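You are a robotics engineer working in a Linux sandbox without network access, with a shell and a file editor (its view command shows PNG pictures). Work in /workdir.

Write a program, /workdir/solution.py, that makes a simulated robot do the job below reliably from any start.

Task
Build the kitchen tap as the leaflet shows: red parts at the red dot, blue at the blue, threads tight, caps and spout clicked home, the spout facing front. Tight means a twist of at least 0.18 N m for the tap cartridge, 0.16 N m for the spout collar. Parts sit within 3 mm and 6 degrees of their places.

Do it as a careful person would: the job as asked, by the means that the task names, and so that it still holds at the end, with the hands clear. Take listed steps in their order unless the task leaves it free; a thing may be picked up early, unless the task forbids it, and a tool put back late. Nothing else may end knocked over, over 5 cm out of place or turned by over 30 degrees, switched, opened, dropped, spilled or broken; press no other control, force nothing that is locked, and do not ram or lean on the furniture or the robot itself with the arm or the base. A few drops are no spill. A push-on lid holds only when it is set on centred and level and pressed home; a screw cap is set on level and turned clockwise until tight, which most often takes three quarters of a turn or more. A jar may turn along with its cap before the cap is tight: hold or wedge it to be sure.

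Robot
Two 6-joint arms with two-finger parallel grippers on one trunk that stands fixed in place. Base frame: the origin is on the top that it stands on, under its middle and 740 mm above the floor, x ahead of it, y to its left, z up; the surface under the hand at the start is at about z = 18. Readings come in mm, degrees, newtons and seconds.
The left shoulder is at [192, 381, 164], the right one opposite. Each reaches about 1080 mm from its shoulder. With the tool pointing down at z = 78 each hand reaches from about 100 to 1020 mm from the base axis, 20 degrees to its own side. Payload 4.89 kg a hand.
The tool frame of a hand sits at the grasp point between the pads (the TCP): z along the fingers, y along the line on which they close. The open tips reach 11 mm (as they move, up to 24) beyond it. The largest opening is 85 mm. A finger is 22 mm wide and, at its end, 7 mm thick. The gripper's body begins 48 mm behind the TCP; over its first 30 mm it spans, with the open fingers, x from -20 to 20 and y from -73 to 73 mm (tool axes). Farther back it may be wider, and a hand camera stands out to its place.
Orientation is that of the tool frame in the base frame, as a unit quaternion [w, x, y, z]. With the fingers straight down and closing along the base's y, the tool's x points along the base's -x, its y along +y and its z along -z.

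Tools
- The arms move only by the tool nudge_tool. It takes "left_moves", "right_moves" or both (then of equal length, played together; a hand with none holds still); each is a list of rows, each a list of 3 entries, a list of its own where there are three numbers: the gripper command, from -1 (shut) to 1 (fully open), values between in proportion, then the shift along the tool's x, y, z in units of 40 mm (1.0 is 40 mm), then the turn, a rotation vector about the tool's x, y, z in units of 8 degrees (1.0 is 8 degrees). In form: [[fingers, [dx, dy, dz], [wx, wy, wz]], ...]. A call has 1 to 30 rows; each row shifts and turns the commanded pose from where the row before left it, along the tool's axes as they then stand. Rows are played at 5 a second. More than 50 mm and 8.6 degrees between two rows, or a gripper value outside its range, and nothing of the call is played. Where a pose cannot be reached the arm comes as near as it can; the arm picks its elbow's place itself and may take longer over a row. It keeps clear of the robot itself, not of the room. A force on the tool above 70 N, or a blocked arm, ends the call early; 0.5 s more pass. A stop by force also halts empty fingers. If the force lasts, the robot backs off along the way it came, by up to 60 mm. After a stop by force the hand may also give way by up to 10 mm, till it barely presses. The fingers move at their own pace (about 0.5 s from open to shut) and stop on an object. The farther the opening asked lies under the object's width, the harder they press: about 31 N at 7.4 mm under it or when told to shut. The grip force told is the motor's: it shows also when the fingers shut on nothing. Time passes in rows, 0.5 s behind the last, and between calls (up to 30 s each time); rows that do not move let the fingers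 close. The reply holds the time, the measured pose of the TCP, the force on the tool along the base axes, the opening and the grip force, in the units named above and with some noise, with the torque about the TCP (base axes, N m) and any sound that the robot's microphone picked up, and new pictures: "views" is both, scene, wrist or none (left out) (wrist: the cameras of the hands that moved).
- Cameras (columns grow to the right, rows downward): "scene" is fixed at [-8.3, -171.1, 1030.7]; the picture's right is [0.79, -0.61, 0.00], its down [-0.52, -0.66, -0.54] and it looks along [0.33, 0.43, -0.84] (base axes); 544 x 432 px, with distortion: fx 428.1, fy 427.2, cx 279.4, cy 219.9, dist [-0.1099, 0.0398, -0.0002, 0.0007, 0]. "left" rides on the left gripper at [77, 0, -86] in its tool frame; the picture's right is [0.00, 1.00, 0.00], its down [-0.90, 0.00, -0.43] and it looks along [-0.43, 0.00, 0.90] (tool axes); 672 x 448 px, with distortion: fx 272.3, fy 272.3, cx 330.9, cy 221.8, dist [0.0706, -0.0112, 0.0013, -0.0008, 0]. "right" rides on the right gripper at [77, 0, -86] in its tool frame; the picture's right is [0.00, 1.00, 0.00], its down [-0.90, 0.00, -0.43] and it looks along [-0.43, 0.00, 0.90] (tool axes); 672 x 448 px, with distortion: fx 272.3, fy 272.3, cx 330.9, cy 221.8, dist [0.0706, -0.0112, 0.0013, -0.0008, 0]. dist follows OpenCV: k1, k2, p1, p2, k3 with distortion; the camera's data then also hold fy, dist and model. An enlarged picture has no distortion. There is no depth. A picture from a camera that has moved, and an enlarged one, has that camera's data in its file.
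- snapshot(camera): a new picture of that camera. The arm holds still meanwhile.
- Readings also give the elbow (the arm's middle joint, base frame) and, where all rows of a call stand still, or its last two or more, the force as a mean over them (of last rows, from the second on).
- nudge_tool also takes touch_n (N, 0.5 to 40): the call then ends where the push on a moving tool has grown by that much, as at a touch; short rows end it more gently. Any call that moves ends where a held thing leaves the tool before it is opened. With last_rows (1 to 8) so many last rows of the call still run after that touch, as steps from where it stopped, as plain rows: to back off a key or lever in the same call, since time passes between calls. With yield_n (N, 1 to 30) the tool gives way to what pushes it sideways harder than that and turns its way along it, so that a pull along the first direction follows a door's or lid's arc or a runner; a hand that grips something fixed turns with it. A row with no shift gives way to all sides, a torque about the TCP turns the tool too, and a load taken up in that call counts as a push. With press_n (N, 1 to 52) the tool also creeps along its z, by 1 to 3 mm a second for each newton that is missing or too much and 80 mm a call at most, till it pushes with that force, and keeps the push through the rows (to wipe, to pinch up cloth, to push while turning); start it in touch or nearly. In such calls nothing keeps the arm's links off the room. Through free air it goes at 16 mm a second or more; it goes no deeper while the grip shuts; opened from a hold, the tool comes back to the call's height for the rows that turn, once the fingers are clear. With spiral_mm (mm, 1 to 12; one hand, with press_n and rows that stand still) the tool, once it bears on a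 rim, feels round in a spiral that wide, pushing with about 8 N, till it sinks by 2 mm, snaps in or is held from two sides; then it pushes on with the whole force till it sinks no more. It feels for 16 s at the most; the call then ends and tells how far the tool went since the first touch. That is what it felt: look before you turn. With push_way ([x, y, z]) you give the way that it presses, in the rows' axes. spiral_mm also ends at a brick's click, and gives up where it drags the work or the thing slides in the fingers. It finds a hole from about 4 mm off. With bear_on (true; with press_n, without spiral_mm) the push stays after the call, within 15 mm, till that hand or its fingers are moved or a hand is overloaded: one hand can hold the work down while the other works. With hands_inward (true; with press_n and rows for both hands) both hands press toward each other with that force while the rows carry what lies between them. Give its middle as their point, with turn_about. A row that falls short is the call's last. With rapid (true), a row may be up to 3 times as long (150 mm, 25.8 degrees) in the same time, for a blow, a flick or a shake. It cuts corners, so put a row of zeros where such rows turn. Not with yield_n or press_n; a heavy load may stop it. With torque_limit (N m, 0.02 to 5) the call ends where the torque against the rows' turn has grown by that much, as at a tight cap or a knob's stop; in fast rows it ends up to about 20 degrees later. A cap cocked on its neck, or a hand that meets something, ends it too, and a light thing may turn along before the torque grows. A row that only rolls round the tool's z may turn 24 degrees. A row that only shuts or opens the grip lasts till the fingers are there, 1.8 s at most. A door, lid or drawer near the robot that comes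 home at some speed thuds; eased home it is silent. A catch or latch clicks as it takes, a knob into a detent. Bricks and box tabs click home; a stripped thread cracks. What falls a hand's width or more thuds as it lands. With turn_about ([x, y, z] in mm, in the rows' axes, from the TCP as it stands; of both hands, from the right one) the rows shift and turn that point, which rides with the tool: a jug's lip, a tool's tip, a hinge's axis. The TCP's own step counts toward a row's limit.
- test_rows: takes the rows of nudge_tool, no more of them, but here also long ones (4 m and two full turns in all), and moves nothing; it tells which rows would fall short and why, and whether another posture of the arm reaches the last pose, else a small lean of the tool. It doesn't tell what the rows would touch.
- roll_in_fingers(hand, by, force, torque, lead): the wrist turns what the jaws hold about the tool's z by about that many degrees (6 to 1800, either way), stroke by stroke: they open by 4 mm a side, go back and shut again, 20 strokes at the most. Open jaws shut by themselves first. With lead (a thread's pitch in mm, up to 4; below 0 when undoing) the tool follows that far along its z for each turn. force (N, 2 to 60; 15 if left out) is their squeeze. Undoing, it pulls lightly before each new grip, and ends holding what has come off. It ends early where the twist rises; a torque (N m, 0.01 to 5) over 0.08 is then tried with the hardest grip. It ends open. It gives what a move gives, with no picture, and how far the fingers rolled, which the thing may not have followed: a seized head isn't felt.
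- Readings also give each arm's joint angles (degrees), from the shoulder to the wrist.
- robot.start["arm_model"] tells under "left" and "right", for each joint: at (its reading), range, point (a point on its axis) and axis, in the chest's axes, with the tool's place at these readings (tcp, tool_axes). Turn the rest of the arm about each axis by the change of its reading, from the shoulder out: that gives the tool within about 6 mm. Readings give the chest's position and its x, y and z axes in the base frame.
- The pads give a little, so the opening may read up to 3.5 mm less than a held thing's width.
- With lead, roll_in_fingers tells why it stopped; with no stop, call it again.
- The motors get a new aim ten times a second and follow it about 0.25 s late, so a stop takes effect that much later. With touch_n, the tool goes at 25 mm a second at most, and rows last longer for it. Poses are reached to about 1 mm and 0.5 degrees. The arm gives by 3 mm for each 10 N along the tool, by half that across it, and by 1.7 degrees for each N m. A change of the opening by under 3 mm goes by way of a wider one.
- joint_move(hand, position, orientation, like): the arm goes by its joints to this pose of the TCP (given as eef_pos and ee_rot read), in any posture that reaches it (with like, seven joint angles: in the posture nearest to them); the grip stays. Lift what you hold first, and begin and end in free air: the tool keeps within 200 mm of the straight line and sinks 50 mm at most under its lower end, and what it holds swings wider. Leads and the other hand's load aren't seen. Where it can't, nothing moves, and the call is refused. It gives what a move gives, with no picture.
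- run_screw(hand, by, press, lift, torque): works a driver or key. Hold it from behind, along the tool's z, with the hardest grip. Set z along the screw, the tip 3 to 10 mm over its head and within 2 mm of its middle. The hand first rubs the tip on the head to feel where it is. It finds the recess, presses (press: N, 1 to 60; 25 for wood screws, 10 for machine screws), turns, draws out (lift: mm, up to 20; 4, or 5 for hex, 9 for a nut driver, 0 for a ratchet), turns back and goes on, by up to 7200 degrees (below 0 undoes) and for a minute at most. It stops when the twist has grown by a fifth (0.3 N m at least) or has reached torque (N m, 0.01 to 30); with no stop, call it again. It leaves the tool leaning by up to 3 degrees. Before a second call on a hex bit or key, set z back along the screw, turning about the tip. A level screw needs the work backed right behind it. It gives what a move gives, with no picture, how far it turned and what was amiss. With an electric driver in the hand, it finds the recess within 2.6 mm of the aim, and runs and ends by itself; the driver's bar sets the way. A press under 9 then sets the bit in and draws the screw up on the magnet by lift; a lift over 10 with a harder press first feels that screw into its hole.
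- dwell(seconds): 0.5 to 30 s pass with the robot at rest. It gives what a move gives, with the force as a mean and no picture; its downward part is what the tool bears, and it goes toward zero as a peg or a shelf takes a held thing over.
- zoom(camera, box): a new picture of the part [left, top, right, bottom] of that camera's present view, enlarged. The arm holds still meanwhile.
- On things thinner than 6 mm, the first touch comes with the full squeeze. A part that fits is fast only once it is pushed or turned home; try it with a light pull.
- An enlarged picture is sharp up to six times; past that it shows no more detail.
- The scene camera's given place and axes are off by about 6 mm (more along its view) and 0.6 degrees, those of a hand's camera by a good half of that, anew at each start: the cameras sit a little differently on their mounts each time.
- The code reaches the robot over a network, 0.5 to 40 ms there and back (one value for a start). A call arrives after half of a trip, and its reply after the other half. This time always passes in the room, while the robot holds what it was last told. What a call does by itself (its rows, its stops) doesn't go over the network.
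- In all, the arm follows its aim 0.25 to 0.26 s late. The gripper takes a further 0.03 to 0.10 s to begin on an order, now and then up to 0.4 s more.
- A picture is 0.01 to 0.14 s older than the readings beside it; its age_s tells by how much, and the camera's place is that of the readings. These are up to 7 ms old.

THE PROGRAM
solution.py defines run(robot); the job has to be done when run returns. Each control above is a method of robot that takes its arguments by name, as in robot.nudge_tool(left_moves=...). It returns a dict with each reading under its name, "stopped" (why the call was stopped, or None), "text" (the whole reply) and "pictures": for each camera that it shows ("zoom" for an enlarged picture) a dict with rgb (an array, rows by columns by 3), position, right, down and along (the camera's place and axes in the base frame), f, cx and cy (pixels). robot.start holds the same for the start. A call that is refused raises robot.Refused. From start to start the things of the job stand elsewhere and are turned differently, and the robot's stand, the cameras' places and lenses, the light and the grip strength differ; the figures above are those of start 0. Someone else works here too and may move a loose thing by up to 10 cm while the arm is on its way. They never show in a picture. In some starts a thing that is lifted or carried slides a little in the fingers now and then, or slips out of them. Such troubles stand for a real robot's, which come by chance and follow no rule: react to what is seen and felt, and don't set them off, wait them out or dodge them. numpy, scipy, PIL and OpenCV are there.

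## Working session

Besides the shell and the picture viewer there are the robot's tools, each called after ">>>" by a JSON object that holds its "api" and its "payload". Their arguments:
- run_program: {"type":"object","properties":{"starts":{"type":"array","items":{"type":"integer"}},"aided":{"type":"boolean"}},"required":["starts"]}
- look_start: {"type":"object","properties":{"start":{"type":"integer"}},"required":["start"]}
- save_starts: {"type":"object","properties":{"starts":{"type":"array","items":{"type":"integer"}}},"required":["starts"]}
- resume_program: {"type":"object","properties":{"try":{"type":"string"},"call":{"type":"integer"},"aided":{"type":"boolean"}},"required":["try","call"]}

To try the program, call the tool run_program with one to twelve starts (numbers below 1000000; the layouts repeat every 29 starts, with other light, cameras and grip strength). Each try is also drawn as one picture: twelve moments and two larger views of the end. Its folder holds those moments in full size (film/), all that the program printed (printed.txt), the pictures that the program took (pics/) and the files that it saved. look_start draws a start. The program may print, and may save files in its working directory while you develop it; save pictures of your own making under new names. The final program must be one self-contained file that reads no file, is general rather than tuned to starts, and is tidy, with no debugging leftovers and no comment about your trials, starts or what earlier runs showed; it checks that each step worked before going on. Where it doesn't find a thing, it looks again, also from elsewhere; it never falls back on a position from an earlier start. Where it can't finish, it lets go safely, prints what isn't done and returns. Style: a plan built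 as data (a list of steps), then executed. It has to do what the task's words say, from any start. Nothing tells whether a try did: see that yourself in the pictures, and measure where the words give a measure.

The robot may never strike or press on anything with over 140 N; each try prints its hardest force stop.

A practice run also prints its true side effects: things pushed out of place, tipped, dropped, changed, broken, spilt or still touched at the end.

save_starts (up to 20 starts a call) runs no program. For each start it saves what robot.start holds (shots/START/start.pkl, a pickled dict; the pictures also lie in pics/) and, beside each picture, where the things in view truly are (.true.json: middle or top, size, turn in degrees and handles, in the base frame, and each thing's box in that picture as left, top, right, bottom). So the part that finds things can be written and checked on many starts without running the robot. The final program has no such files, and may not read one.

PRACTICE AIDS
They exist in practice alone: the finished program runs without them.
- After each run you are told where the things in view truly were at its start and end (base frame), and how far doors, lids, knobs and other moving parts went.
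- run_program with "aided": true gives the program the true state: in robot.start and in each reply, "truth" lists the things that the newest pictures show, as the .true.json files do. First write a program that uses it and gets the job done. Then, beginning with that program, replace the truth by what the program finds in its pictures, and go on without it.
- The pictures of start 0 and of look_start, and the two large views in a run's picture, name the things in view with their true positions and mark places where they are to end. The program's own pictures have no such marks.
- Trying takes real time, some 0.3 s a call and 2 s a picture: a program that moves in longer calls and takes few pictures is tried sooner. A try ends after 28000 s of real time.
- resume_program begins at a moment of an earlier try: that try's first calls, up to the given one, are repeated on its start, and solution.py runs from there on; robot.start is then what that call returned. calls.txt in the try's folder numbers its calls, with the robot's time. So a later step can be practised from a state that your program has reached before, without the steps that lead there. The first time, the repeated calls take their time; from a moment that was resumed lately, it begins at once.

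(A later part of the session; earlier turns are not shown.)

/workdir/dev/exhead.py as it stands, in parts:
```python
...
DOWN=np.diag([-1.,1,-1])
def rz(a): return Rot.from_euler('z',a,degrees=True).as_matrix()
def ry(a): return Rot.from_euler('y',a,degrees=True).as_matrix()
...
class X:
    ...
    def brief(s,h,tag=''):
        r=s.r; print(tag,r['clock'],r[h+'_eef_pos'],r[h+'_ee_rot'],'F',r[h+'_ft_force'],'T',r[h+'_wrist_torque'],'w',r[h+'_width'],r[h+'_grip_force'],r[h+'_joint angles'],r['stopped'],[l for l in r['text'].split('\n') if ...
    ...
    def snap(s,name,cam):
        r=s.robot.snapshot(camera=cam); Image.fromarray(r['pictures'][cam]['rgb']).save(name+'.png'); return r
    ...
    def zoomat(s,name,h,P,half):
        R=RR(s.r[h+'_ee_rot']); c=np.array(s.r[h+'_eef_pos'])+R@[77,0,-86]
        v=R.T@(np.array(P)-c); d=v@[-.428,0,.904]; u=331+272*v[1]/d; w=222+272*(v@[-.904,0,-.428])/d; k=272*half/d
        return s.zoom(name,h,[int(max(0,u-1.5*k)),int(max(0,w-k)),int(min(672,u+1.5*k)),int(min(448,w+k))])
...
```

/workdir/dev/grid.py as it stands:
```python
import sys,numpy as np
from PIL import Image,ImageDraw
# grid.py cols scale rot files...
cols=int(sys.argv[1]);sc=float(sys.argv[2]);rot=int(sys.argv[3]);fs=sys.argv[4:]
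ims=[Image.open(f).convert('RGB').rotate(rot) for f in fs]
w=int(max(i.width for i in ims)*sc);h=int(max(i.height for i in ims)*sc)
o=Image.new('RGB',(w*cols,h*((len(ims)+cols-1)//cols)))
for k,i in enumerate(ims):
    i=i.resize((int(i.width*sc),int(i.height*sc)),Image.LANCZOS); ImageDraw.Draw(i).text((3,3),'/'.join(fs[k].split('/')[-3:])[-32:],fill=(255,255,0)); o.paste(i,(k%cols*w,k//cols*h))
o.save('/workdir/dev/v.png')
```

```bash
cd /workdir
cp dev/exhead.py solution.py; cat >> solution.py <<'E'
import time,os
def run(robot):
    print(os.getcwd(), os.path.exists('/workdir/dev'))
    x=X(robot);h='left'
    def q(R):
        a=Rot.from_matrix(R).as_quat(); return [a[3],a[0],a[1],a[2]]
    def jm(h,p,R):
        t=x.r['clock']
        x.r=robot.joint_move(hand=h,position=[float(v) for v in p],orientation=q(R),like=x.r[h+'_joint angles']); x.brief(h,f'jm {np.round(p,1)} {x.r["clock"]-t:.1f}')
    jm('right',[400,-300,420],DOWN)
    jm('left',[400,420,350],DOWN)
    views=[]
    def look(P,dist,pitch,yaw):
        R=rz(yaw)@ry(25.3-pitch)@DOWN
        al=R@[-.428,0,.904]; c=np.array(P)-dist*al
        p=c-R@[77,0,-86]
        jm(h,p,R); x.cmd=(p,R)
    def zz(tag,P,half):
        r=x.zoomat('z',h,P,half); v=dict(r['pictures']['zoom']); v.update(tag=tag,cmd=x.cmd,p=x.r[h+'_eef_pos'],q=x.r[h+'_ee_rot']); views.append(v)
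    B=[345,240,60]
    look([340,300,30],520,0,0); r=x.snap('s',h); print(r['text']); zz('survey',[340,240,30],170)
    for d,pi,ya in [(260,0,0),(260,45,0),(280,25,60),(280,25,-90),(280,25,-150)]:
        look(B,d,pi,ya); zz('body',B,105 if ya else 80)
        zz('port',[355,320,85],30); zz('mid',[355,240,85],30)
        if ya in(0,-90):
            zz('handle',[251,167,34],35); zz('collar',[246,267,35],30); zz('shroud',[452,288,39],30); zz('cap',[249,317,34],25)
    pickle.dump(views,open('views.pkl','wb'))
    jm(h,[360,420,260],DOWN)
    out=[]
    p0=np.array([360,420,260.])
    for d in [135,155,175,195,220,250]:
        for yaw in range(-135,200,30):
            for tilt in [0,10,20,30,40]:
                s=1 if np.cos(np.radians(yaw-35))>0 else -1
                R=rz(yaw)@ry(s*tilt)@DOWN; p=np.array([60+d,420,50.])
                R1=rz(yaw)@DOWN
                p1=p-R[:,2]*60
                rows=[[1,[0,0,0],[0,0,-yaw/8]],[1,[0,0,0],[0,s*tilt/8,0]],[0,list(R.T@(p1-p0)/40),[0,0,0]],[0,[0,0,1.5],[0,0,0]]]
                t=robot.test_rows(left_moves=rows)['text']
                out.append((d,yaw,s*tilt,t))
                if 'every' in t: break
    pickle.dump(out,open('reach.pkl','wb'))
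E
```

```text
(no output)
```

>>> {"api": "run_program", "payload": {"starts": [0]}}

```text
start 0: the program ran to its end; ended at 24 s after 274 calls; force stops 0; side effects: none; picture: runs/007_start0/film.png
truly, at the start (base frame, mm): fibre washer middle [233.0, 435.0, 37.0], turned -90.0 degrees; valve shroud middle [452.0, 288.0, 39.0], turned 159.0 degrees; cross handle middle [427.0, 418.0, 34.0], turned 19.0 degrees; fibre washer middle [233.0, 45.0, 37.0], turned -90.0 degrees; valve shroud middle [426.0, 181.0, 39.0], turned -15.0 degrees; cross handle middle [251.0, 167.0, 34.0], turned 88.0 degrees; tap cartridge middle [138.0, 273.0, 38.0], turned 28.0 degrees; index cap middle [249.0, 317.0, 34.0], turned 86.0 degrees; tap cartridge middle [222.0, -16.0, 38.0], turned 97.0 degrees; index cap middle [219.0, 70.0, 34.0], turned -177.0 degrees; spout collar middle [246.0, 267.0, 35.0], turned 8.0 degrees; tap spout middle [506.0, -11.0, 119.0], turned 50.0 degrees; orange t-shirt middle [171.0, 755.0, 19.0], its own corners (two of the hem, then the upper outer ends) [[242.0, 801.0, 2.0], [261.0, 790.0, 2.0], [208.0, 705.0, 1.0], [234.0, 707.0, 2.0]], the middle of its top edge [75.0, 744.0, 21.0], 23% lying open; leg tube middle [383.0, -95.0, 58.0], turned -90.0 degrees; leg tube middle [458.0, -95.0, 58.0], turned -90.0 degrees; leg tube middle [308.0, -95.0, 58.0], turned -90.0 degrees
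truly, at the end (base frame, mm): fibre washer middle [233.0, 435.0, 37.0], turned -90.0 degrees; valve shroud middle [452.0, 288.0, 39.0], turned 159.0 degrees; cross handle middle [427.0, 418.0, 34.0], turned 19.0 degrees; fibre washer middle [233.0, 45.0, 37.0], turned -90.0 degrees; valve shroud middle [426.0, 181.0, 39.0], turned -15.0 degrees; cross handle middle [251.0, 167.0, 34.0], turned 88.0 degrees; tap cartridge middle [138.0, 273.0, 38.0], turned 28.0 degrees; index cap middle [249.0, 317.0, 34.0], turned 86.0 degrees; tap cartridge middle [222.0, -16.0, 38.0], turned 97.0 degrees; index cap middle [219.0, 70.0, 34.0], turned -177.0 degrees; spout collar middle [246.0, 267.0, 35.0], turned 8.0 degrees; tap spout middle [506.0, -11.0, 119.0], turned 50.0 degrees; tap leaflet middle [612.0, 265.0, 133.0], turned -90.0 degrees; leg leaflet middle [612.0, -385.0, 133.0], turned -90.0 degrees; leg socket middle [383.0, -175.0, 24.0], turned -90.0 degrees; leg tube middle [383.0, -95.0, 58.0], turned -90.0 degrees
/workdir/runs/007_start0 True
jm [ 400 -300  420] 1.6 1.6 [400.2, -300.1, 420.1] [0.0, 0.0, 1.0, 0.002] F [0.3, 0.2, -0.1] T [-0.02, 0.01, -0.02] w 85.1 0.0 [-2.6, -20.0, 0.0, 95.4, 75.4, 89.7, -2.6] None []
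jm [400 420 350] 1.7 3.3 [399.4, 419.4, 350.1] [0.0, 0.0, 1.0, 0.003] F [-1.2, 1.4, 0.3] T [-0.02, -0.02, -0.02] w 85.2 0.0 [-22.9, -24.7, 0.0, 108.6, 84.0, 90.3, -22.9] None []
jm [372.5 300.  439.4] 1.4 4.7 [372.1, 300.5, 439.6] [-0.217, -0.001, 0.976, 0.003] F [0.1, -0.1, -0.4] T [0.02, -0.01, 0.0] w 85.2 0.0 [-1.8, -7.4, 0.0, 80.2, 47.8, 91.1, -1.5] None []
taken
jm [377.7 240.  209.4] 1.7 6.4 [378.3, 240.2, 209.3] [-0.221, -0.001, 0.975, 0.001] F [0.1, 0.7, -0.6] T [-0.02, 0.01, 0.0] w 85.2 0.0 [6.2, -3.4, 0.0, 110.8, 82.1, 87.5, 5.7] None []
jm [262.5 240.  188.8] 2.6 9.0 [262.4, 240.4, 189.1] [0.17, -0.001, 0.985, 0.0] F [-0.1, 0.1, 0.9] T [-0.04, 0.02, -0.03] w 85.2 0.1 [17.8, -46.8, 0.0, 147.1, 119.0, 95.9, 16.9] None []
jm [324.  203.7 227.3] 3.0 12.0 [323.5, 203.4, 227.1] [-0.001, -0.501, 0.866, 0.0] F [0.2, 0.4, 0.1] T [0.0, -0.03, 0.01] w 85.2 0.0 [16.2, -23.4, 0.0, 125.9, 102.4, 89.9, 76.3] None []
jm [345.  282.  227.3] 4.4 16.4 [344.6, 281.9, 227.7] [-0.003, 0.707, 0.708, 0.002] F [0.2, 0.1, -0.1] T [0.0, -0.02, -0.02] w 85.2 0.1 [1.1, -27.7, 0.0, 128.0, 100.2, 90.4, -88.8] None []
jm [381.3 261.  227.3] 3.0 19.4 [381.0, 261.1, 227.8] [-0.001, 0.966, 0.257, 0.003] F [0.3, 0.3, -0.2] T [0.01, 0.01, -0.01] w 85.2 0.1 [4.5, -20.6, 0.0, 124.2, 103.9, 90.2, -145.7] None []
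jm [360 420 260] 3.6 23.0 [360.0, 419.9, 260.5] [-0.003, 0.0, 1.0, 0.0] F [0.8, 0.8, -0.4] T [-0.02, 0.0, 0.0] w 85.2 0.0 [-26.4, -31.4, 0.0, 124.9, 93.2, 90.1, -26.4] None []
```

```bash
cd /workdir; python3 - <<'E'
import pickle,re,numpy as np
from PIL import Image
from scipy.spatial.transform import Rotation as Rot
o=pickle.load(open('runs/007_start0/reach.pkl','rb'))
T={}
for d,y,t,s in o:
    T.setdefault(d,{}).setdefault(y,[]).append((t,s))
for d in T:
    print(d,' '.join(f"{y}:{v[-1][0] if 'every' in v[-1][1] else 'X'}" for y,v in T[d].items()))
import collections
print(collections.Counter(re.sub(r'[\d.]+','',s.split(':',2)[-1].split(';')[0]) for *_,s in o))
for d,y,t,s in o:
    if d in(175,195) and y in (15,105,195): print(d,y,t,s[27:130])
V=pickle.load(open('runs/007_start0/views.pkl','rb'))
np.set_printoptions(precision=2,suppress=True)
for i,v in enumerate(V):
    Image.fromarray(v['rgb']).save(f'/tmp/v{i}.png')
    C=np.array([v['right'],v['down'],v['along']]).T; q=v['q'];R=Rot.from_quat([*q[1:],q[0]]).as_matrix()
    if v['tag'] in('body','port','mid'): print(i,v['tag'],R.T@(v['position']-v['p']),v['cmd'][1].T@(v['position']-v['cmd'][0]),Rot.from_matrix(R.T@C).as_euler('xyz',degrees=True),Rot.from_matrix(v['cmd'][1].T@C).as_euler('xyz',degrees=True))
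E
python3 dev/grid.py 2 1.2 180 runs/007_start0/s.png /tmp/v0.png /tmp/v2.png /tmp/v9.png
```

```text
135 -135:X -105:X -75:X -45:X -15:30 15:30 45:X 75:X 105:X 135:X 165:-30 195:-30
155 -135:X -105:X -75:X -45:30 -15:20 15:30 45:40 75:X 105:X 135:-30 165:-20 195:-20
175 -135:X -105:X -75:X -45:20 -15:20 15:20 45:40 75:X 105:X 135:-20 165:-20 195:-10
195 -135:X -105:-30 -75:X -45:20 -15:10 15:10 45:20 75:X 105:X 135:-10 165:-10 195:-10
220 -135:-10 -105:-10 -75:X -45:10 -15:10 15:10 45:10 75:10 105:X 135:-10 165:-10 195:-10
250 -135:0 -105:0 -75:0 -45:0 -15:0 15:0 45:0 75:0 105:0 135:0 165:0 195:0
Counter({" the arm would meet the robot's body": 167, 'every row is in reach': 48, ' joint  at its end ( is at the shoulder)': 21})
175 15 0  row 3, 4 (row 3: the arm would meet the robot's body; short by 31.0 mm and 0.0 degrees; no clear postu
175 15 10  row 4 (row 4: the arm would meet the robot's body; short by 47.0 mm and 0.0 degrees; no clear posture 
175 15 20 
175 105 0  row 3, 4 (row 3: the arm would meet the robot's body; short by 48.0 mm and 0.0 degrees; no clear postu
175 105 10  row 3, 4 (row 3: the arm would meet the robot's body; short by 73.0 mm and 0.0 degrees; no clear postu
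175 105 20  row 3, 4 (row 3: the arm would meet the robot's body; short by 97.0 mm and 0.0 degrees; no clear postu
175 105 30  row 3, 4 (row 3: the arm would meet the robot's body; short by 116.0 mm and 0.0 degrees; no clear post
175 105 40  row 3, 4 (row 3: the arm would meet the robot's body; short by 131.0 mm and 0.0 degrees; no clear post
175 195 0  row 3, 4 (row 3: the arm would meet the robot's body; short by 19.0 mm and 0.0 degrees; no clear postu
175 195 -10 
195 15 0  row 3, 4 (row 3: the arm would meet the robot's body; short by 16.0 mm and 0.0 degrees; no clear postu
195 15 10 
195 105 0  row 3, 4 (row 3: the arm would meet the robot's body; short by 23.0 mm and 0.0 degrees; no clear postu
195 105 10  row 3, 4 (row 3: the arm would meet the robot's body; short by 54.0 mm and 0.0 degrees; no clear postu
195 105 20  row 3, 4 (row 3: the arm would meet the robot's body; short by 76.0 mm and 0.0 degrees; no clear postu
195 105 30  row 3, 4 (row 3: the arm would meet the robot's body; short by 97.0 mm and 0.0 degrees; no clear postu
195 105 40  row 3, 4 (row 3: the arm would meet the robot's body; short by 112.0 mm and 0.0 degrees; no clear post
195 195 0  row 4 (row 4: the arm would meet the robot's body; short by 48.0 mm and 0.0 degrees; no clear posture 
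195 195 -10 
1 body [ 77.62   0.32 -86.59] [ 76.68   0.2  -87.09] [-25.45   0.15  89.97] [-25.2    0.24  89.83]
2 port [ 78.35  -0.08 -85.8 ] [ 77.41  -0.2  -86.3 ] [-25.58   0.1   89.96] [-25.34   0.19  89.82]
3 mid [ 78.58   0.02 -85.81] [ 77.63  -0.1  -86.31] [-25.65   0.07  89.97] [-25.41   0.16  89.83]
8 body [ 76.73   0.48 -86.84] [ 76.52   0.7  -87.35] [-25.42   0.09  90.05] [-25.31   0.11  89.94]
9 port [ 77.09   0.18 -86.44] [ 76.88   0.4  -86.94] [-25.49   0.14  90.06] [-25.37   0.16  89.95]
10 mid [ 76.86   0.18 -86.47] [ 76.66   0.4  -86.97] [-25.46   0.15  90.06] [-25.35   0.17  89.95]
15 body [ 76.68   0.38 -86.87] [ 77.47   0.47 -86.35] [-25.46   0.16  90.  ] [-25.66   0.22  89.9 ]
16 port [ 76.69   0.6  -86.87] [ 77.48   0.7  -86.35] [-25.47   0.12  90.06] [-25.67   0.17  89.96]
17 mid [ 76.66   0.74 -86.87] [ 77.44   0.83 -86.35] [-25.47   0.09  90.09] [-25.67   0.15  89.99]
18 body [ 77.22   0.09 -86.96] [ 76.99  -0.3  -87.46] [-25.43  -0.14  89.98] [-25.33  -0.22  89.9 ]
19 port [ 77.12   0.09 -86.96] [ 76.89  -0.3  -87.46] [-25.43  -0.14  89.95] [-25.32  -0.22  89.87]
20 mid [ 77.12  -0.01 -86.96] [ 76.89  -0.4  -87.46] [-25.43  -0.14  89.93] [-25.32  -0.23  89.85]
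25 body [ 77.02  -0.15 -86.92] [ 76.69  -0.12 -87.46] [-25.58  -0.08  89.97] [-25.52  -0.11  90.18]
26 port [ 77.07  -0.24 -86.81] [ 76.74  -0.21 -87.36] [-25.57  -0.08  89.9 ] [-25.51  -0.1   90.1 ]
27 mid [ 76.98  -0.29 -86.82] [ 76.65  -0.26 -87.36] [-25.58  -0.07  89.87] [-25.52  -0.1   90.07]
```

View /workdir/dev/v.png

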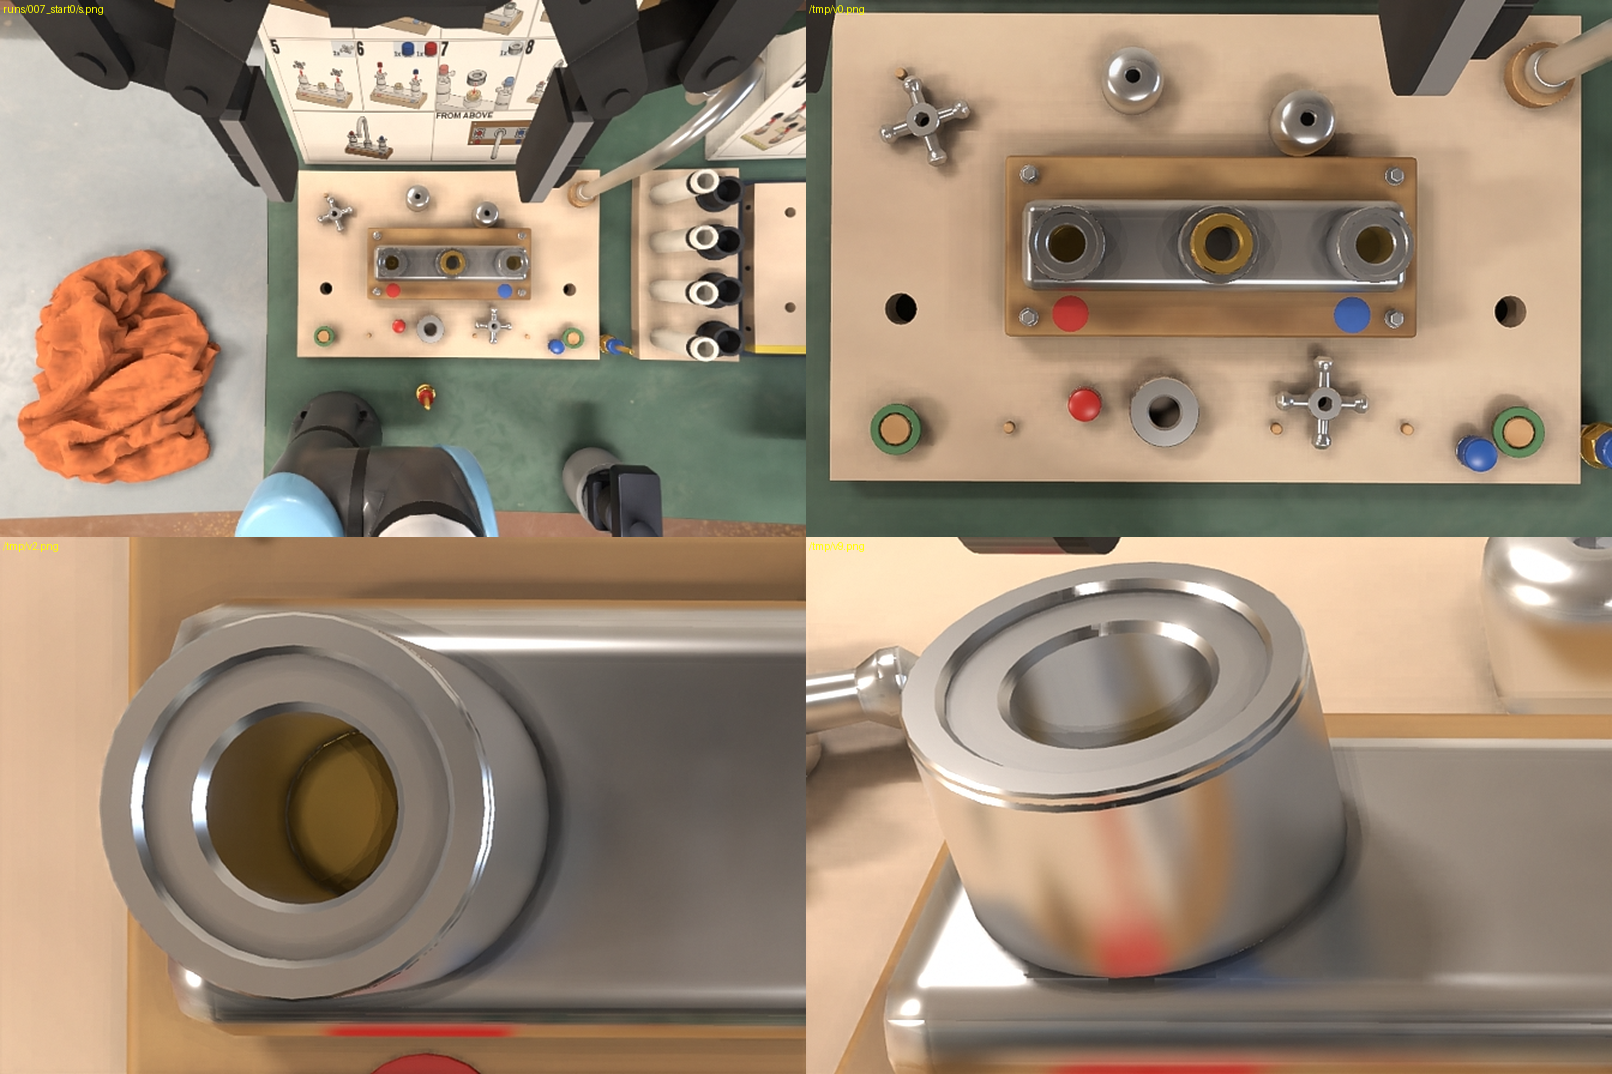

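```bash
cd /workdir; python3 - <<'E'
import json,collections,pickle
c=collections.Counter()
for s in range(40):
    for cam in ['scene']:
        for t in json.load(open(f'shots/{s}/pics/000_{cam}.true.json'))['things']:
            if 'size' in t and t.get('tilt',0)<3: c[(t['name'],tuple(t['size']),tuple(t['foot_top_z']))]+=1
for k,v in sorted(c.items()): print(k,v)
for s in range(0,12):
    P=pickle.load(open(f'shots/{s}/start.pkl','rb'))['pictures']
    print(s,[(P[h]['rgb'].shape[:2],P[h]['f'],P[h]['cx'],P[h]['cy'],P[h].get('model')) for h in('left','right')])
print(collections.Counter((pickle.load(open(f'shots/{s}/start.pkl','rb'))['pictures']['left'].get('model'),pickle.load(open(f'shots/{s}/start.pkl','rb'))['pictures']['left']['rgb'].shape) for s in range(40)))
import numpy as np
print([tuple(np.round(d['pictures']['left']['position']-d['left_eef_pos']).astype(int).tolist())+(int(d['pictures']['left']['f']),round(float(d['pictures']['left']['along'][0]),2)) for d in [pickle.load(open(f'shots/{s}/start.pkl','rb')) for s in range(40)]])
E
cat >> dev/exhead.py <<'E'
    def jm(s,h,p,R,settle=True):
        a=Rot.from_matrix(R).as_quat()
        s.r=s.robot.joint_move(hand=h,position=[float(v) for v in p],orientation=[a[3],a[0],a[1],a[2]],like=s.r[h+'_joint angles']); s.cmd=(np.array(p,float),R)
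        if settle: s.r=s.robot.dwell(seconds=.5)
    def jlook(s,h,P,dist,pitch,yaw):
        R=rz(yaw)@ry(25.3-pitch)@DOWN
        s.jm(h,np.array(P)-dist*(R@[-.428,0,.904])-R@[77,0,-86],R)
    views=[]
    def zz(s,h,tag,P,half):
        r=s.zoomat('z',h,P,half); v=dict(r['pictures']['zoom']); v.update(tag=tag,cmd=s.cmd,p=s.r[h+'_eef_pos'],q=s.r[h+'_ee_rot'],h=h,r={k:w for k,w in s.r.items() if k not in('pictures','text')}); s.views.append(v)
        pickle.dump(s.views,open('views.pkl','wb'))
    def n(s,h,rows,tag='',**kw):
        s.r=s.robot.nudge_tool(**{h+'_moves':rows},**kw); s.brief(h,tag)
    def grip(s,h,w):
        s.g[h]=w/42.5-1; s.n(h,[[s.g[h],[0,0,0],[0,0,0]]],f'grip{w}')
E
cp dev/exhead.py solution.py; cat >> solution.py <<'E'
def run(robot):
    x=X(robot);h='left';g='right'
    x.jm(g,[400,-300,420],DOWN,False)
    x.jm(h,[400,420,350],DOWN,False)
    B=[335,240,60]
    for d,pi,ya in [(450,0,0),(220,0,0),(220,50,0),(260,30,70),(260,30,-90),(230,35,-165)]:
        x.jlook(h,B,d,pi,ya); x.zz(h,'body',B,105 if abs(ya) in(70,90) else 72)
        if d<400: x.zz(h,'port',[355,320,85],30); x.zz(h,'mid',[355,240,85],30)
    x.jm(h,[400,420,350],DOWN,False)
    # spout views
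    x.jlook(h,[506,-11,140],330,65,-110); x.zz(h,'spout',[506,-11,130],125); x.zz(h,'spoutfoot',[457,30,45],30)
    x.jm(h,[420,320,420],rz(-90)@DOWN,False)
    S=np.array([400,130,300.])
    x.jlook(h,S+[0,0,-15],230,88,-90)
    for name,P,z,w in [('cart',[222,-16],54,45),('washer',[233,45],59,42),('handle',[251,167],53,70),('shroud',[426,181],58,48),('cap',[219,70],54,30),('collar',[246,267],52,52)]:
        R=rz({'washer':25,'collar':70}.get(name,0))@DOWN
        x.jm(g,[300,0,300],DOWN,False)
        x.grip(g,w)
        if name=='collar': x.jm(h,[420,600,420],rz(-90)@DOWN,False)
        x.jm(g,[*P,130],R,False); x.jm(g,[*P,z],R); x.grip(g,0); x.jm(g,[*P,150],R,False); x.jm(g,S,DOWN)
        if name=='collar': x.jlook(h,S+[0,0,-15],230,88,-90)
        x.jm(g,S,rz(90)@DOWN)
        x.zz(h,name,S+[0,0,-17],45 if name=='cart' else 25)
        x.zz(g,name+'_hand',S+[0,0,-17],35)
        if name in('cart','handle'): x.zz(h,'gripper',S+[0,0,40],85)
        x.jm(g,S,DOWN,False)
        if name=='collar': x.jm(h,[420,600,420],rz(-90)@DOWN,False)
        x.jm(g,[*P,150],R,False); x.jm(g,[*P,z+.3],R); x.grip(g,w); x.jm(g,[*P,150],R,False)
E
```

```text
('battery pack', (52.0, 75.0, 40.0), (298.0, 338.0)) 2
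('cross handle', (58.0, 58.0, 16.0), (25.0, 44.0)) 1
('cross handle', (58.0, 58.0, 16.0), (26.0, 42.0)) 72
('fibre washer', (32.0, 30.0, 3.0), (35.0, 38.0)) 78
('index cap', (21.0, 21.0, 17.0), (26.0, 43.0)) 70
('leg leaflet', (420.0, 193.0, 265.0), (0.0, 265.0)) 1
('leg socket', (56.0, 56.0, 36.0), (6.0, 42.0)) 17
('leg tube', (32.0, 32.0, 80.0), (18.0, 98.0)) 126
('spout collar', (43.0, 41.0, 18.0), (26.0, 44.0)) 40
('tap cartridge', (30.0, 30.0, 76.0), (0.0, 76.0)) 61
('tap leaflet', (420.0, 193.0, 265.0), (0.0, 265.0)) 11
('tap spout', (28.0, 147.0, 230.0), (2.0, 237.0)) 40
('valve shroud', (39.0, 37.0, 26.0), (26.0, 53.0)) 78
0 [((448, 672), 272.3, 330.9, 221.8, 'radial'), ((448, 672), 272.3, 330.9, 221.8, 'radial')]
1 [((448, 672), 272.3, 330.9, 221.8, 'radial'), ((448, 672), 272.3, 330.9, 221.8, 'radial')]
2 [((448, 672), 272.3, 330.9, 221.8, 'radial'), ((448, 672), 272.3, 330.9, 221.8, 'radial')]
3 [((448, 672), 272.3, 330.9, 221.8, 'radial'), ((448, 672), 272.3, 330.9, 221.8, 'radial')]
4 [((448, 672), 272.3, 330.9, 221.8, 'radial'), ((448, 672), 272.3, 330.9, 221.8, 'radial')]
5 [((448, 672), 272.3, 330.9, 221.8, 'radial'), ((448, 672), 272.3, 330.9, 221.8, 'radial')]
6 [((448, 672), 272.3, 330.9, 221.8, 'radial'), ((448, 672), 272.3, 330.9, 221.8, 'radial')]
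7 [((448, 672), 272.3, 330.9, 221.8, 'radial'), ((448, 672), 272.3, 330.9, 221.8, 'radial')]
8 [((448, 672), 272.3, 330.9, 221.8, 'radial'), ((448, 672), 272.3, 330.9, 221.8, 'radial')]
9 [((448, 672), 272.3, 330.9, 221.8, 'radial'), ((448, 672), 272.3, 330.9, 221.8, 'radial')]
10 [((448, 672), 272.3, 330.9, 221.8, 'radial'), ((448, 672), 272.3, 330.9, 221.8, 'radial')]
11 [((448, 672), 272.3, 330.9, 221.8, 'radial'), ((448, 672), 272.3, 330.9, 221.8, 'radial')]
Counter({('radial', (448, 672, 3)): 40})
[(-77, 0, 87, 272, 0.43), (-77, 0, 87, 272, 0.43), (-77, 0, 87, 272, 0.43), (-77, 0, 87, 272, 0.43), (-77, 0, 86, 272, 0.43), (-77, 0, 87, 272, 0.43), (-76, 0, 87, 272, 0.43), (-78, 0, 87, 272, 0.43), (-77, 0, 87, 272, 0.43), (-77, 0, 87, 272, 0.43), (-77, -1, 87, 272, 0.43), (-77, 0, 87, 272, 0.43), (-76, 0, 87, 272, 0.43), (-76, 0, 87, 272, 0.43), (-77, 0, 87, 272, 0.43), (-77, 0, 87, 272, 0.43), (-77, 0, 87, 272, 0.43), (-77, 0, 87, 272, 0.43), (-77, 0, 87, 272, 0.43), (-77, 0, 87, 272, 0.43), (-76, 0, 87, 272, 0.43), (-77, 0, 87, 272, 0.43), (-76, 0, 87, 272, 0.43), (-76, 0, 87, 272, 0.43), (-76, 0, 87, 272, 0.43), (-77, 0, 87, 272, 0.43), (-76, 0, 87, 272, 0.43), (-78, 0, 87, 272, 0.43), (-77, 0, 87, 272, 0.43), (-77, 0, 87, 272, 0.43), (-77, 0, 87, 272, 0.43), (-78, 0, 87, 272, 0.43), (-77, 0, 87, 272, 0.43), (-77, 0, 87, 272, 0.43), (-78, 0, 87, 272, 0.43), (-77, 0, 87, 272, 0.43), (-76, 0, 87, 272, 0.43), (-76, 0, 87, 272, 0.43), (-77, 0, 87, 272, 0.43), (-77, 0, 87, 272, 0.43)]
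```

>>> {"api": "run_program", "payload": {"starts": [0]}}

```text
start 0: the program crashed; ended at 149 s after 139 calls; force stops 1, the hardest at 70 N; side effects: none; picture: runs/008_start0/film.png
truly, at the start (base frame, mm): fibre washer middle [233.0, 435.0, 37.0], turned -90.0 degrees; valve shroud middle [452.0, 288.0, 39.0], turned 159.0 degrees; cross handle middle [427.0, 418.0, 34.0], turned 19.0 degrees; fibre washer middle [233.0, 45.0, 37.0], turned -90.0 degrees; valve shroud middle [426.0, 181.0, 39.0], turned -15.0 degrees; cross handle middle [251.0, 167.0, 34.0], turned 88.0 degrees; tap cartridge middle [138.0, 273.0, 38.0], turned 28.0 degrees; index cap middle [249.0, 317.0, 34.0], turned 86.0 degrees; tap cartridge middle [222.0, -16.0, 38.0], turned 97.0 degrees; index cap middle [219.0, 70.0, 34.0], turned -177.0 degrees; spout collar middle [246.0, 267.0, 35.0], turned 8.0 degrees; tap spout middle [506.0, -11.0, 119.0], turned 50.0 degrees; orange t-shirt middle [171.0, 755.0, 19.0], its own corners (two of the hem, then the upper outer ends) [[242.0, 801.0, 2.0], [261.0, 790.0, 2.0], [208.0, 705.0, 1.0], [234.0, 707.0, 2.0]], the middle of its top edge [75.0, 744.0, 21.0], 23% lying open; leg tube middle [383.0, -95.0, 58.0], turned -90.0 degrees; leg tube middle [458.0, -95.0, 58.0], turned -90.0 degrees; leg tube middle [308.0, -95.0, 58.0], turned -90.0 degrees
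truly, at the end (base frame, mm): fibre washer middle [233.0, 435.0, 37.0], turned -90.0 degrees; valve shroud middle [452.0, 288.0, 39.0], turned 159.0 degrees; cross handle middle [427.0, 418.0, 34.0], turned 19.0 degrees; fibre washer middle [234.0, 44.0, 37.0], turned -90.0 degrees; valve shroud middle [427.0, 181.0, 39.0], turned -15.0 degrees; cross handle middle [251.0, 167.0, 34.0], turned 89.0 degrees; tap cartridge middle [138.0, 273.0, 38.0], turned 28.0 degrees; index cap middle [249.0, 317.0, 34.0], turned 86.0 degrees; tap cartridge middle [222.0, -16.0, 38.0], turned 98.0 degrees; index cap middle [213.0, 78.0, 34.0], turned -174.0 degrees; spout collar middle [246.0, 267.0, 35.0], turned 8.0 degrees; tap spout middle [506.0, -11.0, 119.0], turned 50.0 degrees; leg tube middle [308.0, -95.0, 58.0], turned -90.0 degrees; leg tube middle [233.0, -95.0, 58.0], turned -90.0 degrees; leg tube middle [383.0, -95.0, 58.0], turned -90.0 degrees; leg tube middle [458.0, -95.0, 58.0], turned -90.0 degrees
ints allow a turn about the tool's z of: [130.0, -220.0]"]
grip0 109.7 [425.7, 180.9, 58.3] [-0.001, -0.001, 1.0, 0.001] F [0.1, -0.2, 0.1] T [0.01, 0.01, 0.02] w 38.8 30.1 [47.7, 36.9, 0.0, 84.3, 121.3, 89.9, 47.6] None ["right joints allow a turn about the tool's z of: [120.0, -220.0]"]
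grip48 122.8 [426.2, 181.0, 58.5] [0.0, -0.001, 1.0, 0.0] F [-0.3, -0.8, 0.0] T [-0.01, 0.01, 0.02] w 48.2 0.1 [47.7, 37.0, 0.0, 84.2, 121.2, 90.0, 47.6] None ["right joints allow a turn about the tool's z of: [120.0, -220.0]"]
grip30 126.2 [300.2, -0.1, 300.1] [0.0, 0.0, 1.0, 0.001] F [-0.2, -0.6, 0.8] T [-0.02, -0.01, 0.0] w 29.8 0.0 [44.1, -3.4, 0.0, 100.1, 96.9, 89.9, 44.1] None ["right joints allow a turn about the tool's z of: [130.0, -220.0]"]
grip0 130.2 [219.9, 71.4, 65.6] [-0.001, 0.0, 1.0, 0.005] F [-1.4, -2.0, 30.6] T [0.03, 0.25, 0.04] w 0.0 21.9 [56.7, 15.0, 0.0, 118.0, 133.4, 89.6, 56.7] None ["right joints allow a turn about the tool's z of: [110.0, -230.0]"]
grip30 144.6 [219.9, 71.7, 65.5] [-0.003, 0.001, 1.0, -0.004] F [0.4, -0.3, 0.5] T [0.03, -0.02, -0.01] w 30.0 0.1 [56.9, 15.4, 0.0, 117.2, 132.1, 89.9, 57.1] None ["right joints allow a turn about the tool's z of: [110.0, -230.0]", 'stops so far: 1, the hardest at 70 N']
grip52 147.6 [299.8, 0.0, 299.4] [-0.001, 0.001, 1.0, 0.002] F [0.1, 0.5, -0.8] T [-0.02, -0.02, 0.01] w 51.9 0.0 [44.1, -3.4, 0.0, 100.2, 96.9, 89.8, 44.2] None ["right joints allow a turn about the tool's z of: [130.0, -220.0]", 'stops so far: 1, the hardest at 70 N']
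Traceback (most recent call last):
  File "solution.py", line 76, in run
    x.jm(g,[*P,130],R,False); x.jm(g,[*P,z],R); x.grip(g,0); x.jm(g,[*P,150],R,False); x.jm(g,S,DOWN)
    ~~~~^^^^^^^^^^^^^^^^^^^^
  File "solution.py", line 44, in jm
    s.r=s.robot.joint_move(hand=h,position=[float(v) for v in p],orientation=[a[3],a[0],a[1],a[2]],like=s.r[h+'_joint angles']); s.cmd=(np.array(p,float),R)
        ~~~~~~~~~~~~~~~~~~^^^^^^^^^^^^^^^^^^^^^^^^^^^^^^^^^^^^^^^^^^^^^^^^^^^^^^^^^^^^^^^^^^^^^^^^^^^^^^^^^^^^^^^^^^^^^^^^^^^^^
Refused: it found no way there; nothing moved
```

```bash
cd /workdir; grep grip0 runs/008_start0/printed.txt | cut -c1-130; cat > dev/cal0.py <<'E'
import pickle,numpy as np,cv2
from scipy.spatial.transform import Rotation as Rot
from scipy.optimize import least_squares
from PIL import Image
np.set_printoptions(precision=2,suppress=True,linewidth=170)
def cam(v,d):
    C=np.array([v['right'],v['down'],v['along']]).T
    return v['position']+C@d[:3],C@Rot.from_rotvec(d[3:6],degrees=True).as_matrix(),v['f']*(1+d[6]/100)
def proj(v,d,P):
    c,C,f=cam(v,d); q=(np.array(P)-c)@C
    return q[...,:2]/q[...,2:]*f+[v['cx'],v['cy']]
def back(v,d,uv,z):
    c,C,f=cam(v,d); r=np.c_[(uv-[v['cx'],v['cy']])/f,np.ones(len(uv))]@C.T
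    return c+r*((z-c[2])/r[:,2])[:,None]
def dotedge(v,P,ch):
    im=v['rgb'].astype(np.float32); s=im[...,0]-im[...,1] if ch==0 else im[...,2]-im[...,0]
    n=s/(im.sum(2)+10)
    m=((n>.22)&(im[...,1]<1.35*im[...,2]+5)) if ch==0 else n>.1
    k,l,st,ce=cv2.connectedComponentsWithStats(cv2.morphologyEx(m.astype(np.uint8),cv2.MORPH_OPEN,np.ones((5,5))))
    u=proj(v,np.zeros(7),P); i=1+np.argmin(np.linalg.norm(ce[1:]-u,axis=1))
    if np.linalg.norm(ce[i]-u)>40: return None
    c=max(cv2.findContours((l==i).astype(np.uint8),0,1)[0],key=len)[:,0].astype(np.float32)
    d=c-ce[i]; d/=np.linalg.norm(d,axis=1)[:,None]; t=np.arange(-4,4.01,.25)
    p=(c[:,None]+d[:,None]*t[None,:,None]).astype(np.float32)
    pr=cv2.remap(im,p[...,0],p[...,1],cv2.INTER_LINEAR); g=(np.gradient(pr,axis=1)**2).sum(2)
    return c+d*((g*t).sum(1)/g.sum(1))[:,None]
def calib(V,usef=False):
    E=[(v,k,dotedge(v,[303,y,52],k)) for v in V if v['tag']=='body' for k,y in((0,320),(1,160))]
    E=[e for e in E if e[2] is not None]
    def res(x,each=False):
        o=[]
        for v,k,e in E:
            P=x[7+3*k:10+3*k]; b=back(v,x[:7],e,P[2])-P; r=np.linalg.norm(b,axis=1)-x[13]
            o.append(r if not each else np.r_[np.linalg.lstsq(np.c_[b[:,:2]/10,np.ones(len(b))],r,rcond=None)[0],r.std()])
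        return np.array(o) if each else np.r_[np.concatenate(o),x[6]*(0 if usef else 1e3)]
    s=least_squares(res,np.r_[np.zeros(7),303,320,52,303,160,52,10],loss='soft_l1',f_scale=.2)
    return s.x,res(s.x,True)
if __name__=='__main__':
    V=pickle.load(open('runs/008_start0/views.pkl','rb'))
    for f in (1,0):
        x,r=calib(V,f); print(x); print(r.T)
    np.save('dev/cal0.npy',x)
    for i,v in enumerate(V): Image.fromarray(v['rgb']).save(f'/tmp/v{i}.png')
    print([(i,v['tag']) for i,v in enumerate(V)])
E
python3 dev/cal0.py; python3 dev/grid.py 4 0.7 180 /tmp/v{16,17,18,19,20,21,22,23,24,25,26,27}.png
```

```text
grip0 43.6 [221.9, -15.8, 53.9] [0.0, 0.0, 1.0, -0.002] F [0.2, 0.4, 0.6] T [-0.01, 0.02, -0.05] w 27.0 31.1 [50.3, 6.9, 0.0, 130.
grip0 65.8 [233.3, 45.7, 62.0] [0.0, -0.215, 0.977, 0.003] F [-1.4, 0.7, 9.0] T [-0.01, 0.07, 0.0] w 0.0 21.0 [53.9, 13.2, 0.0, 12
grip0 88.3 [251.0, 167.1, 53.2] [0.002, 0.001, 1.0, 0.0] F [0.4, 0.3, 0.1] T [0.01, -0.02, -0.03] w 57.9 30.5 [59.5, 27.6, 0.0, 10
grip0 109.7 [425.7, 180.9, 58.3] [-0.001, -0.001, 1.0, 0.001] F [0.1, -0.2, 0.1] T [0.01, 0.01, 0.02] w 38.8 30.1 [47.7, 36.9, 0.0
grip0 130.2 [219.9, 71.4, 65.6] [-0.001, 0.0, 1.0, 0.005] F [-1.4, -2.0, 30.6] T [0.03, 0.25, 0.04] w 0.0 21.9 [56.7, 15.0, 0.0, 1
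[ -0.29  -5.52  -5.97   0.04  -0.21  -0.43   0.77 306.37 324.79  57.42 306.96 156.33  57.24  10.85]
[[-0.01  0.01 -0.02  0.02 -0.02  0.21  0.11 -0.04 -0.12 -5.02]
 [ 0.02 -0.01  0.08  0.16  0.01 -0.2  -0.13 -0.05 -0.01  1.43]
 [-0.01 -0.02 -0.   -0.01  0.07  0.04 -0.    0.01  0.06 -4.14]
 [ 0.06  0.03  0.09  0.13  0.06  0.25  0.14  0.08  0.13  3.06]]
[ -0.33  -5.56  -6.14   0.04  -0.21  -0.52   0.   306.02 325.4   57.51 306.85 155.62  57.31  10.93]
[[-0.03  0.01 -0.03  0.03 -0.04  0.19  0.14 -0.01 -0.17 -4.93]
 [ 0.02 -0.01  0.09  0.13  0.01 -0.21 -0.09 -0.06 -0.06  1.41]
 [-0.01 -0.01  0.   -0.01  0.08  0.06 -0.02 -0.01  0.09 -4.11]
 [ 0.06  0.03  0.09  0.11  0.08  0.25  0.13  0.08  0.16  3.04]]
[(0, 'body'), (1, 'body'), (2, 'port'), (3, 'mid'), (4, 'body'), (5, 'port'), (6, 'mid'), (7, 'body'), (8, 'port'), (9, 'mid'), (10, 'body'), (11, 'port'), (12, 'mid'), (13, 'body'), (14, 'port'), (15, 'mid'), (16, 'spout'), (17, 'spoutfoot'), (18, 'cart'), (19, 'cart_hand'), (20, 'gripper'), (21, 'washer'), (22, 'washer_hand'), (23, 'handle'), (24, 'handle_hand'), (25, 'gripper'), (26, 'shroud'), (27, 'shroud_hand'), (28, 'cap'), (29, 'cap_hand')]
```

View /workdir/dev/v.png

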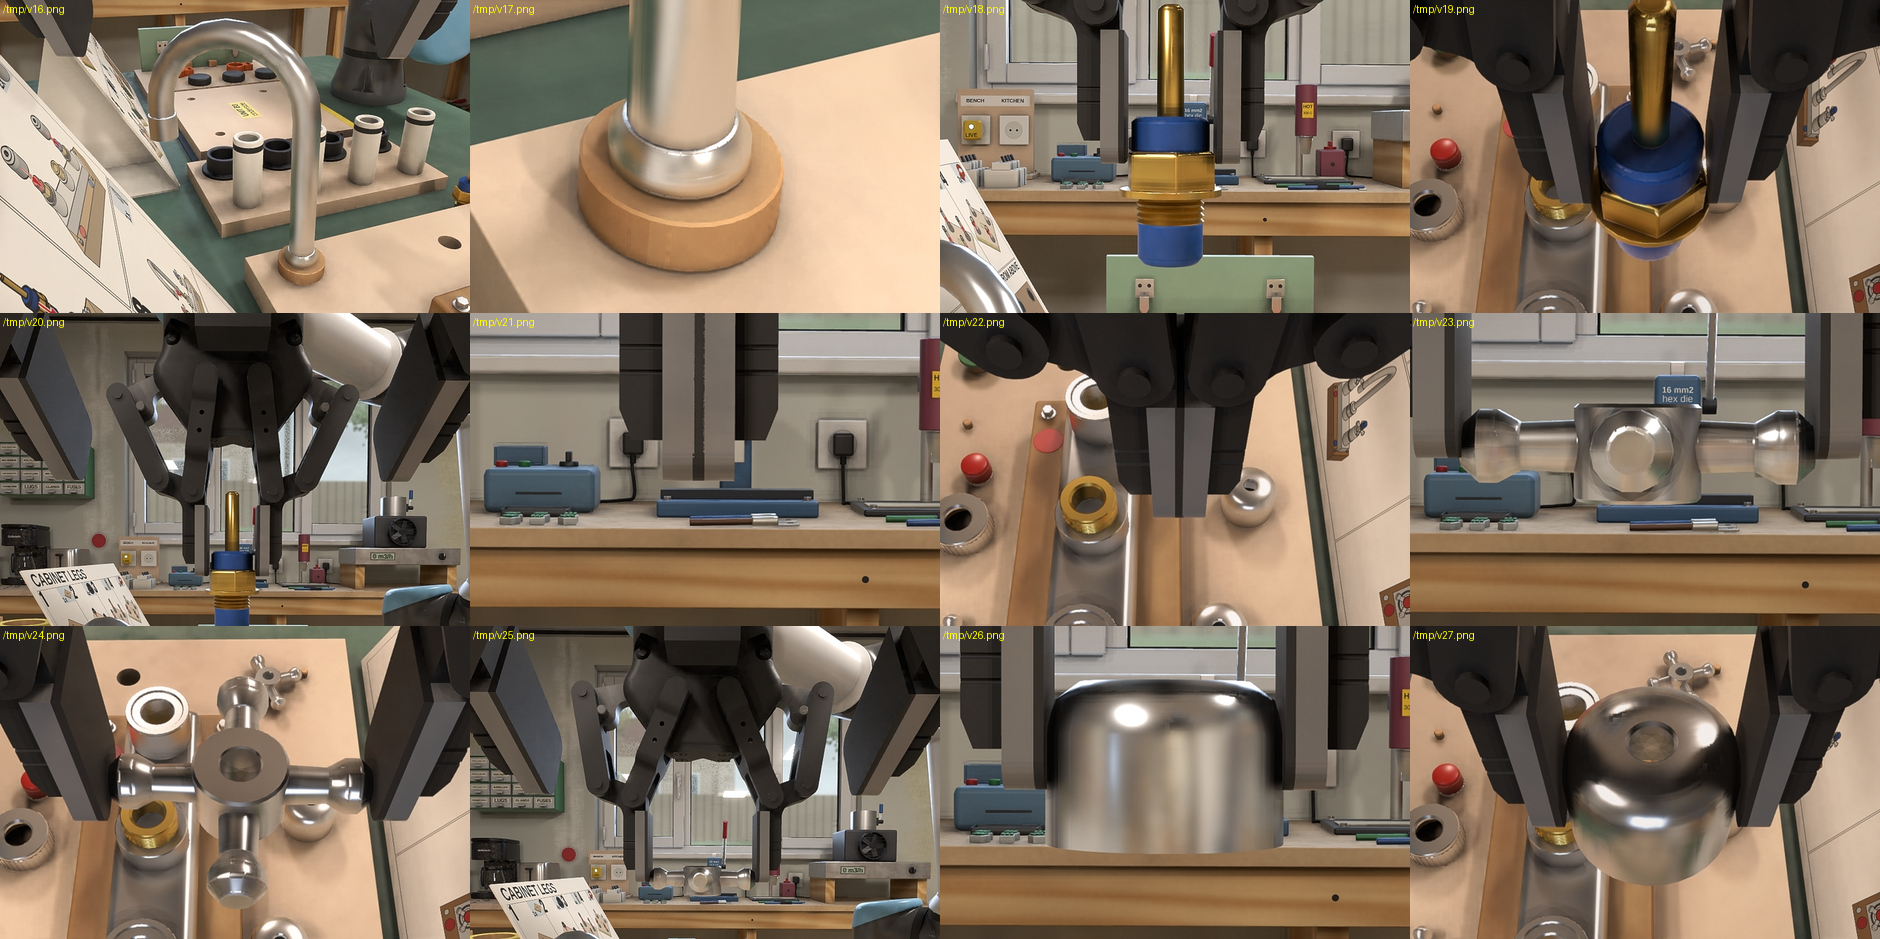

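```bash
cd /workdir; sed -i 's/    E=\[e for e in E if e\[2\] is not None\]/    E=[e for e in E if e[2] is not None and np.linalg.norm((b:=back(e[0],np.zeros(7),e[2],52))-b.mean(0),axis=1).std()<.5]/' dev/cal0.py; python3 dev/cal0.py | head -10; cat > dev/rect.py <<'E'
from cal0 import *
def rect(v,d,O,U,W,ur,wr,s,grid=5):
    u=np.arange(ur[0],ur[1],1/s);w=np.arange(wr[1],wr[0],-1/s)
    P=np.array(O)+u[None,:,None]*np.array(U)+w[:,None,None]*np.array(W)
    p=proj(v,d,P).astype(np.float32); im=cv2.remap(v['rgb'],p[...,0],p[...,1],cv2.INTER_CUBIC); ov=im.copy()
    for a in range(int(np.ceil(ur[0]/grid))*grid,int(ur[1]),grid):
        x=int(round((a-ur[0])*s)); cv2.line(ov,(x,0),(x,9999),(0,255,255),1)
    for a in range(int(np.ceil(wr[0]/grid))*grid,int(wr[1]),grid):
        y=int(round((wr[1]-a)*s)); cv2.line(ov,(0,y),(9999,y),(0,255,255),1)
    im=cv2.addWeighted(im,.75,ov,.25,0)
    for a in range(int(np.ceil(ur[0]/grid))*grid,int(ur[1]),grid): cv2.putText(im,str(a),(int((a-ur[0])*s)-6,10),0,.35,(255,255,0))
    for a in range(int(np.ceil(wr[0]/grid))*grid,int(wr[1]),grid): cv2.putText(im,str(a),(0,int((wr[1]-a)*s)+3),0,.35,(255,255,0))
    return im
def hs(ims,name='/workdir/dev/v.png'):
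    H=max(i.shape[0] for i in ims); Image.fromarray(np.hstack([np.pad(i,((0,H-i.shape[0]),(0,4),(0,0))) for i in ims])).save(name)
E
cd dev; python3 - <<'E'
from rect import *
V=pickle.load(open('../runs/008_start0/views.pkl','rb'));d=np.load('cal0.npy')
S=[400,130,300]
a=rect(V[18],d,S,[1,0,0],[0,0,1],(-30,30),(-58,26),11)
b=rect(V[23],d,S,[1,0,0],[0,0,1],(-40,40),(-35,0),11)
c=rect(V[26],d,S,[1,0,0],[0,0,1],(-40,40),(-37,0),11)
hs([a,np.vstack([b,c])])
E
```

```text
[ -0.2   -5.39  -6.14   0.05  -0.21   0.02   1.4  307.2  324.55  57.52 306.53 157.01  56.97  10.8 ]
[[ 0.01 -0.04  0.02 -0.01 -0.    0.1   0.09 -0.09 -0.05]
 [-0.    0.01  0.08  0.11  0.04 -0.13 -0.1  -0.04 -0.16]
 [-0.03 -0.03 -0.02 -0.01  0.04  0.03  0.02  0.    0.04]
 [ 0.05  0.04  0.09  0.09  0.06  0.18  0.11  0.09  0.16]]
[ -0.27  -5.49  -6.38   0.05  -0.21  -0.24   0.   306.43 325.6   57.64 306.47 155.7   57.15  10.95]
[[-0.02 -0.02  0.    0.01 -0.04  0.1   0.13 -0.03 -0.15]
 [ 0.01  0.01  0.1   0.07  0.04 -0.16 -0.05 -0.06 -0.21]
 [-0.02 -0.02 -0.01 -0.    0.05  0.06 -0.02 -0.02  0.08]
 [ 0.06  0.04  0.09  0.07  0.08  0.2   0.11  0.08  0.23]]
```

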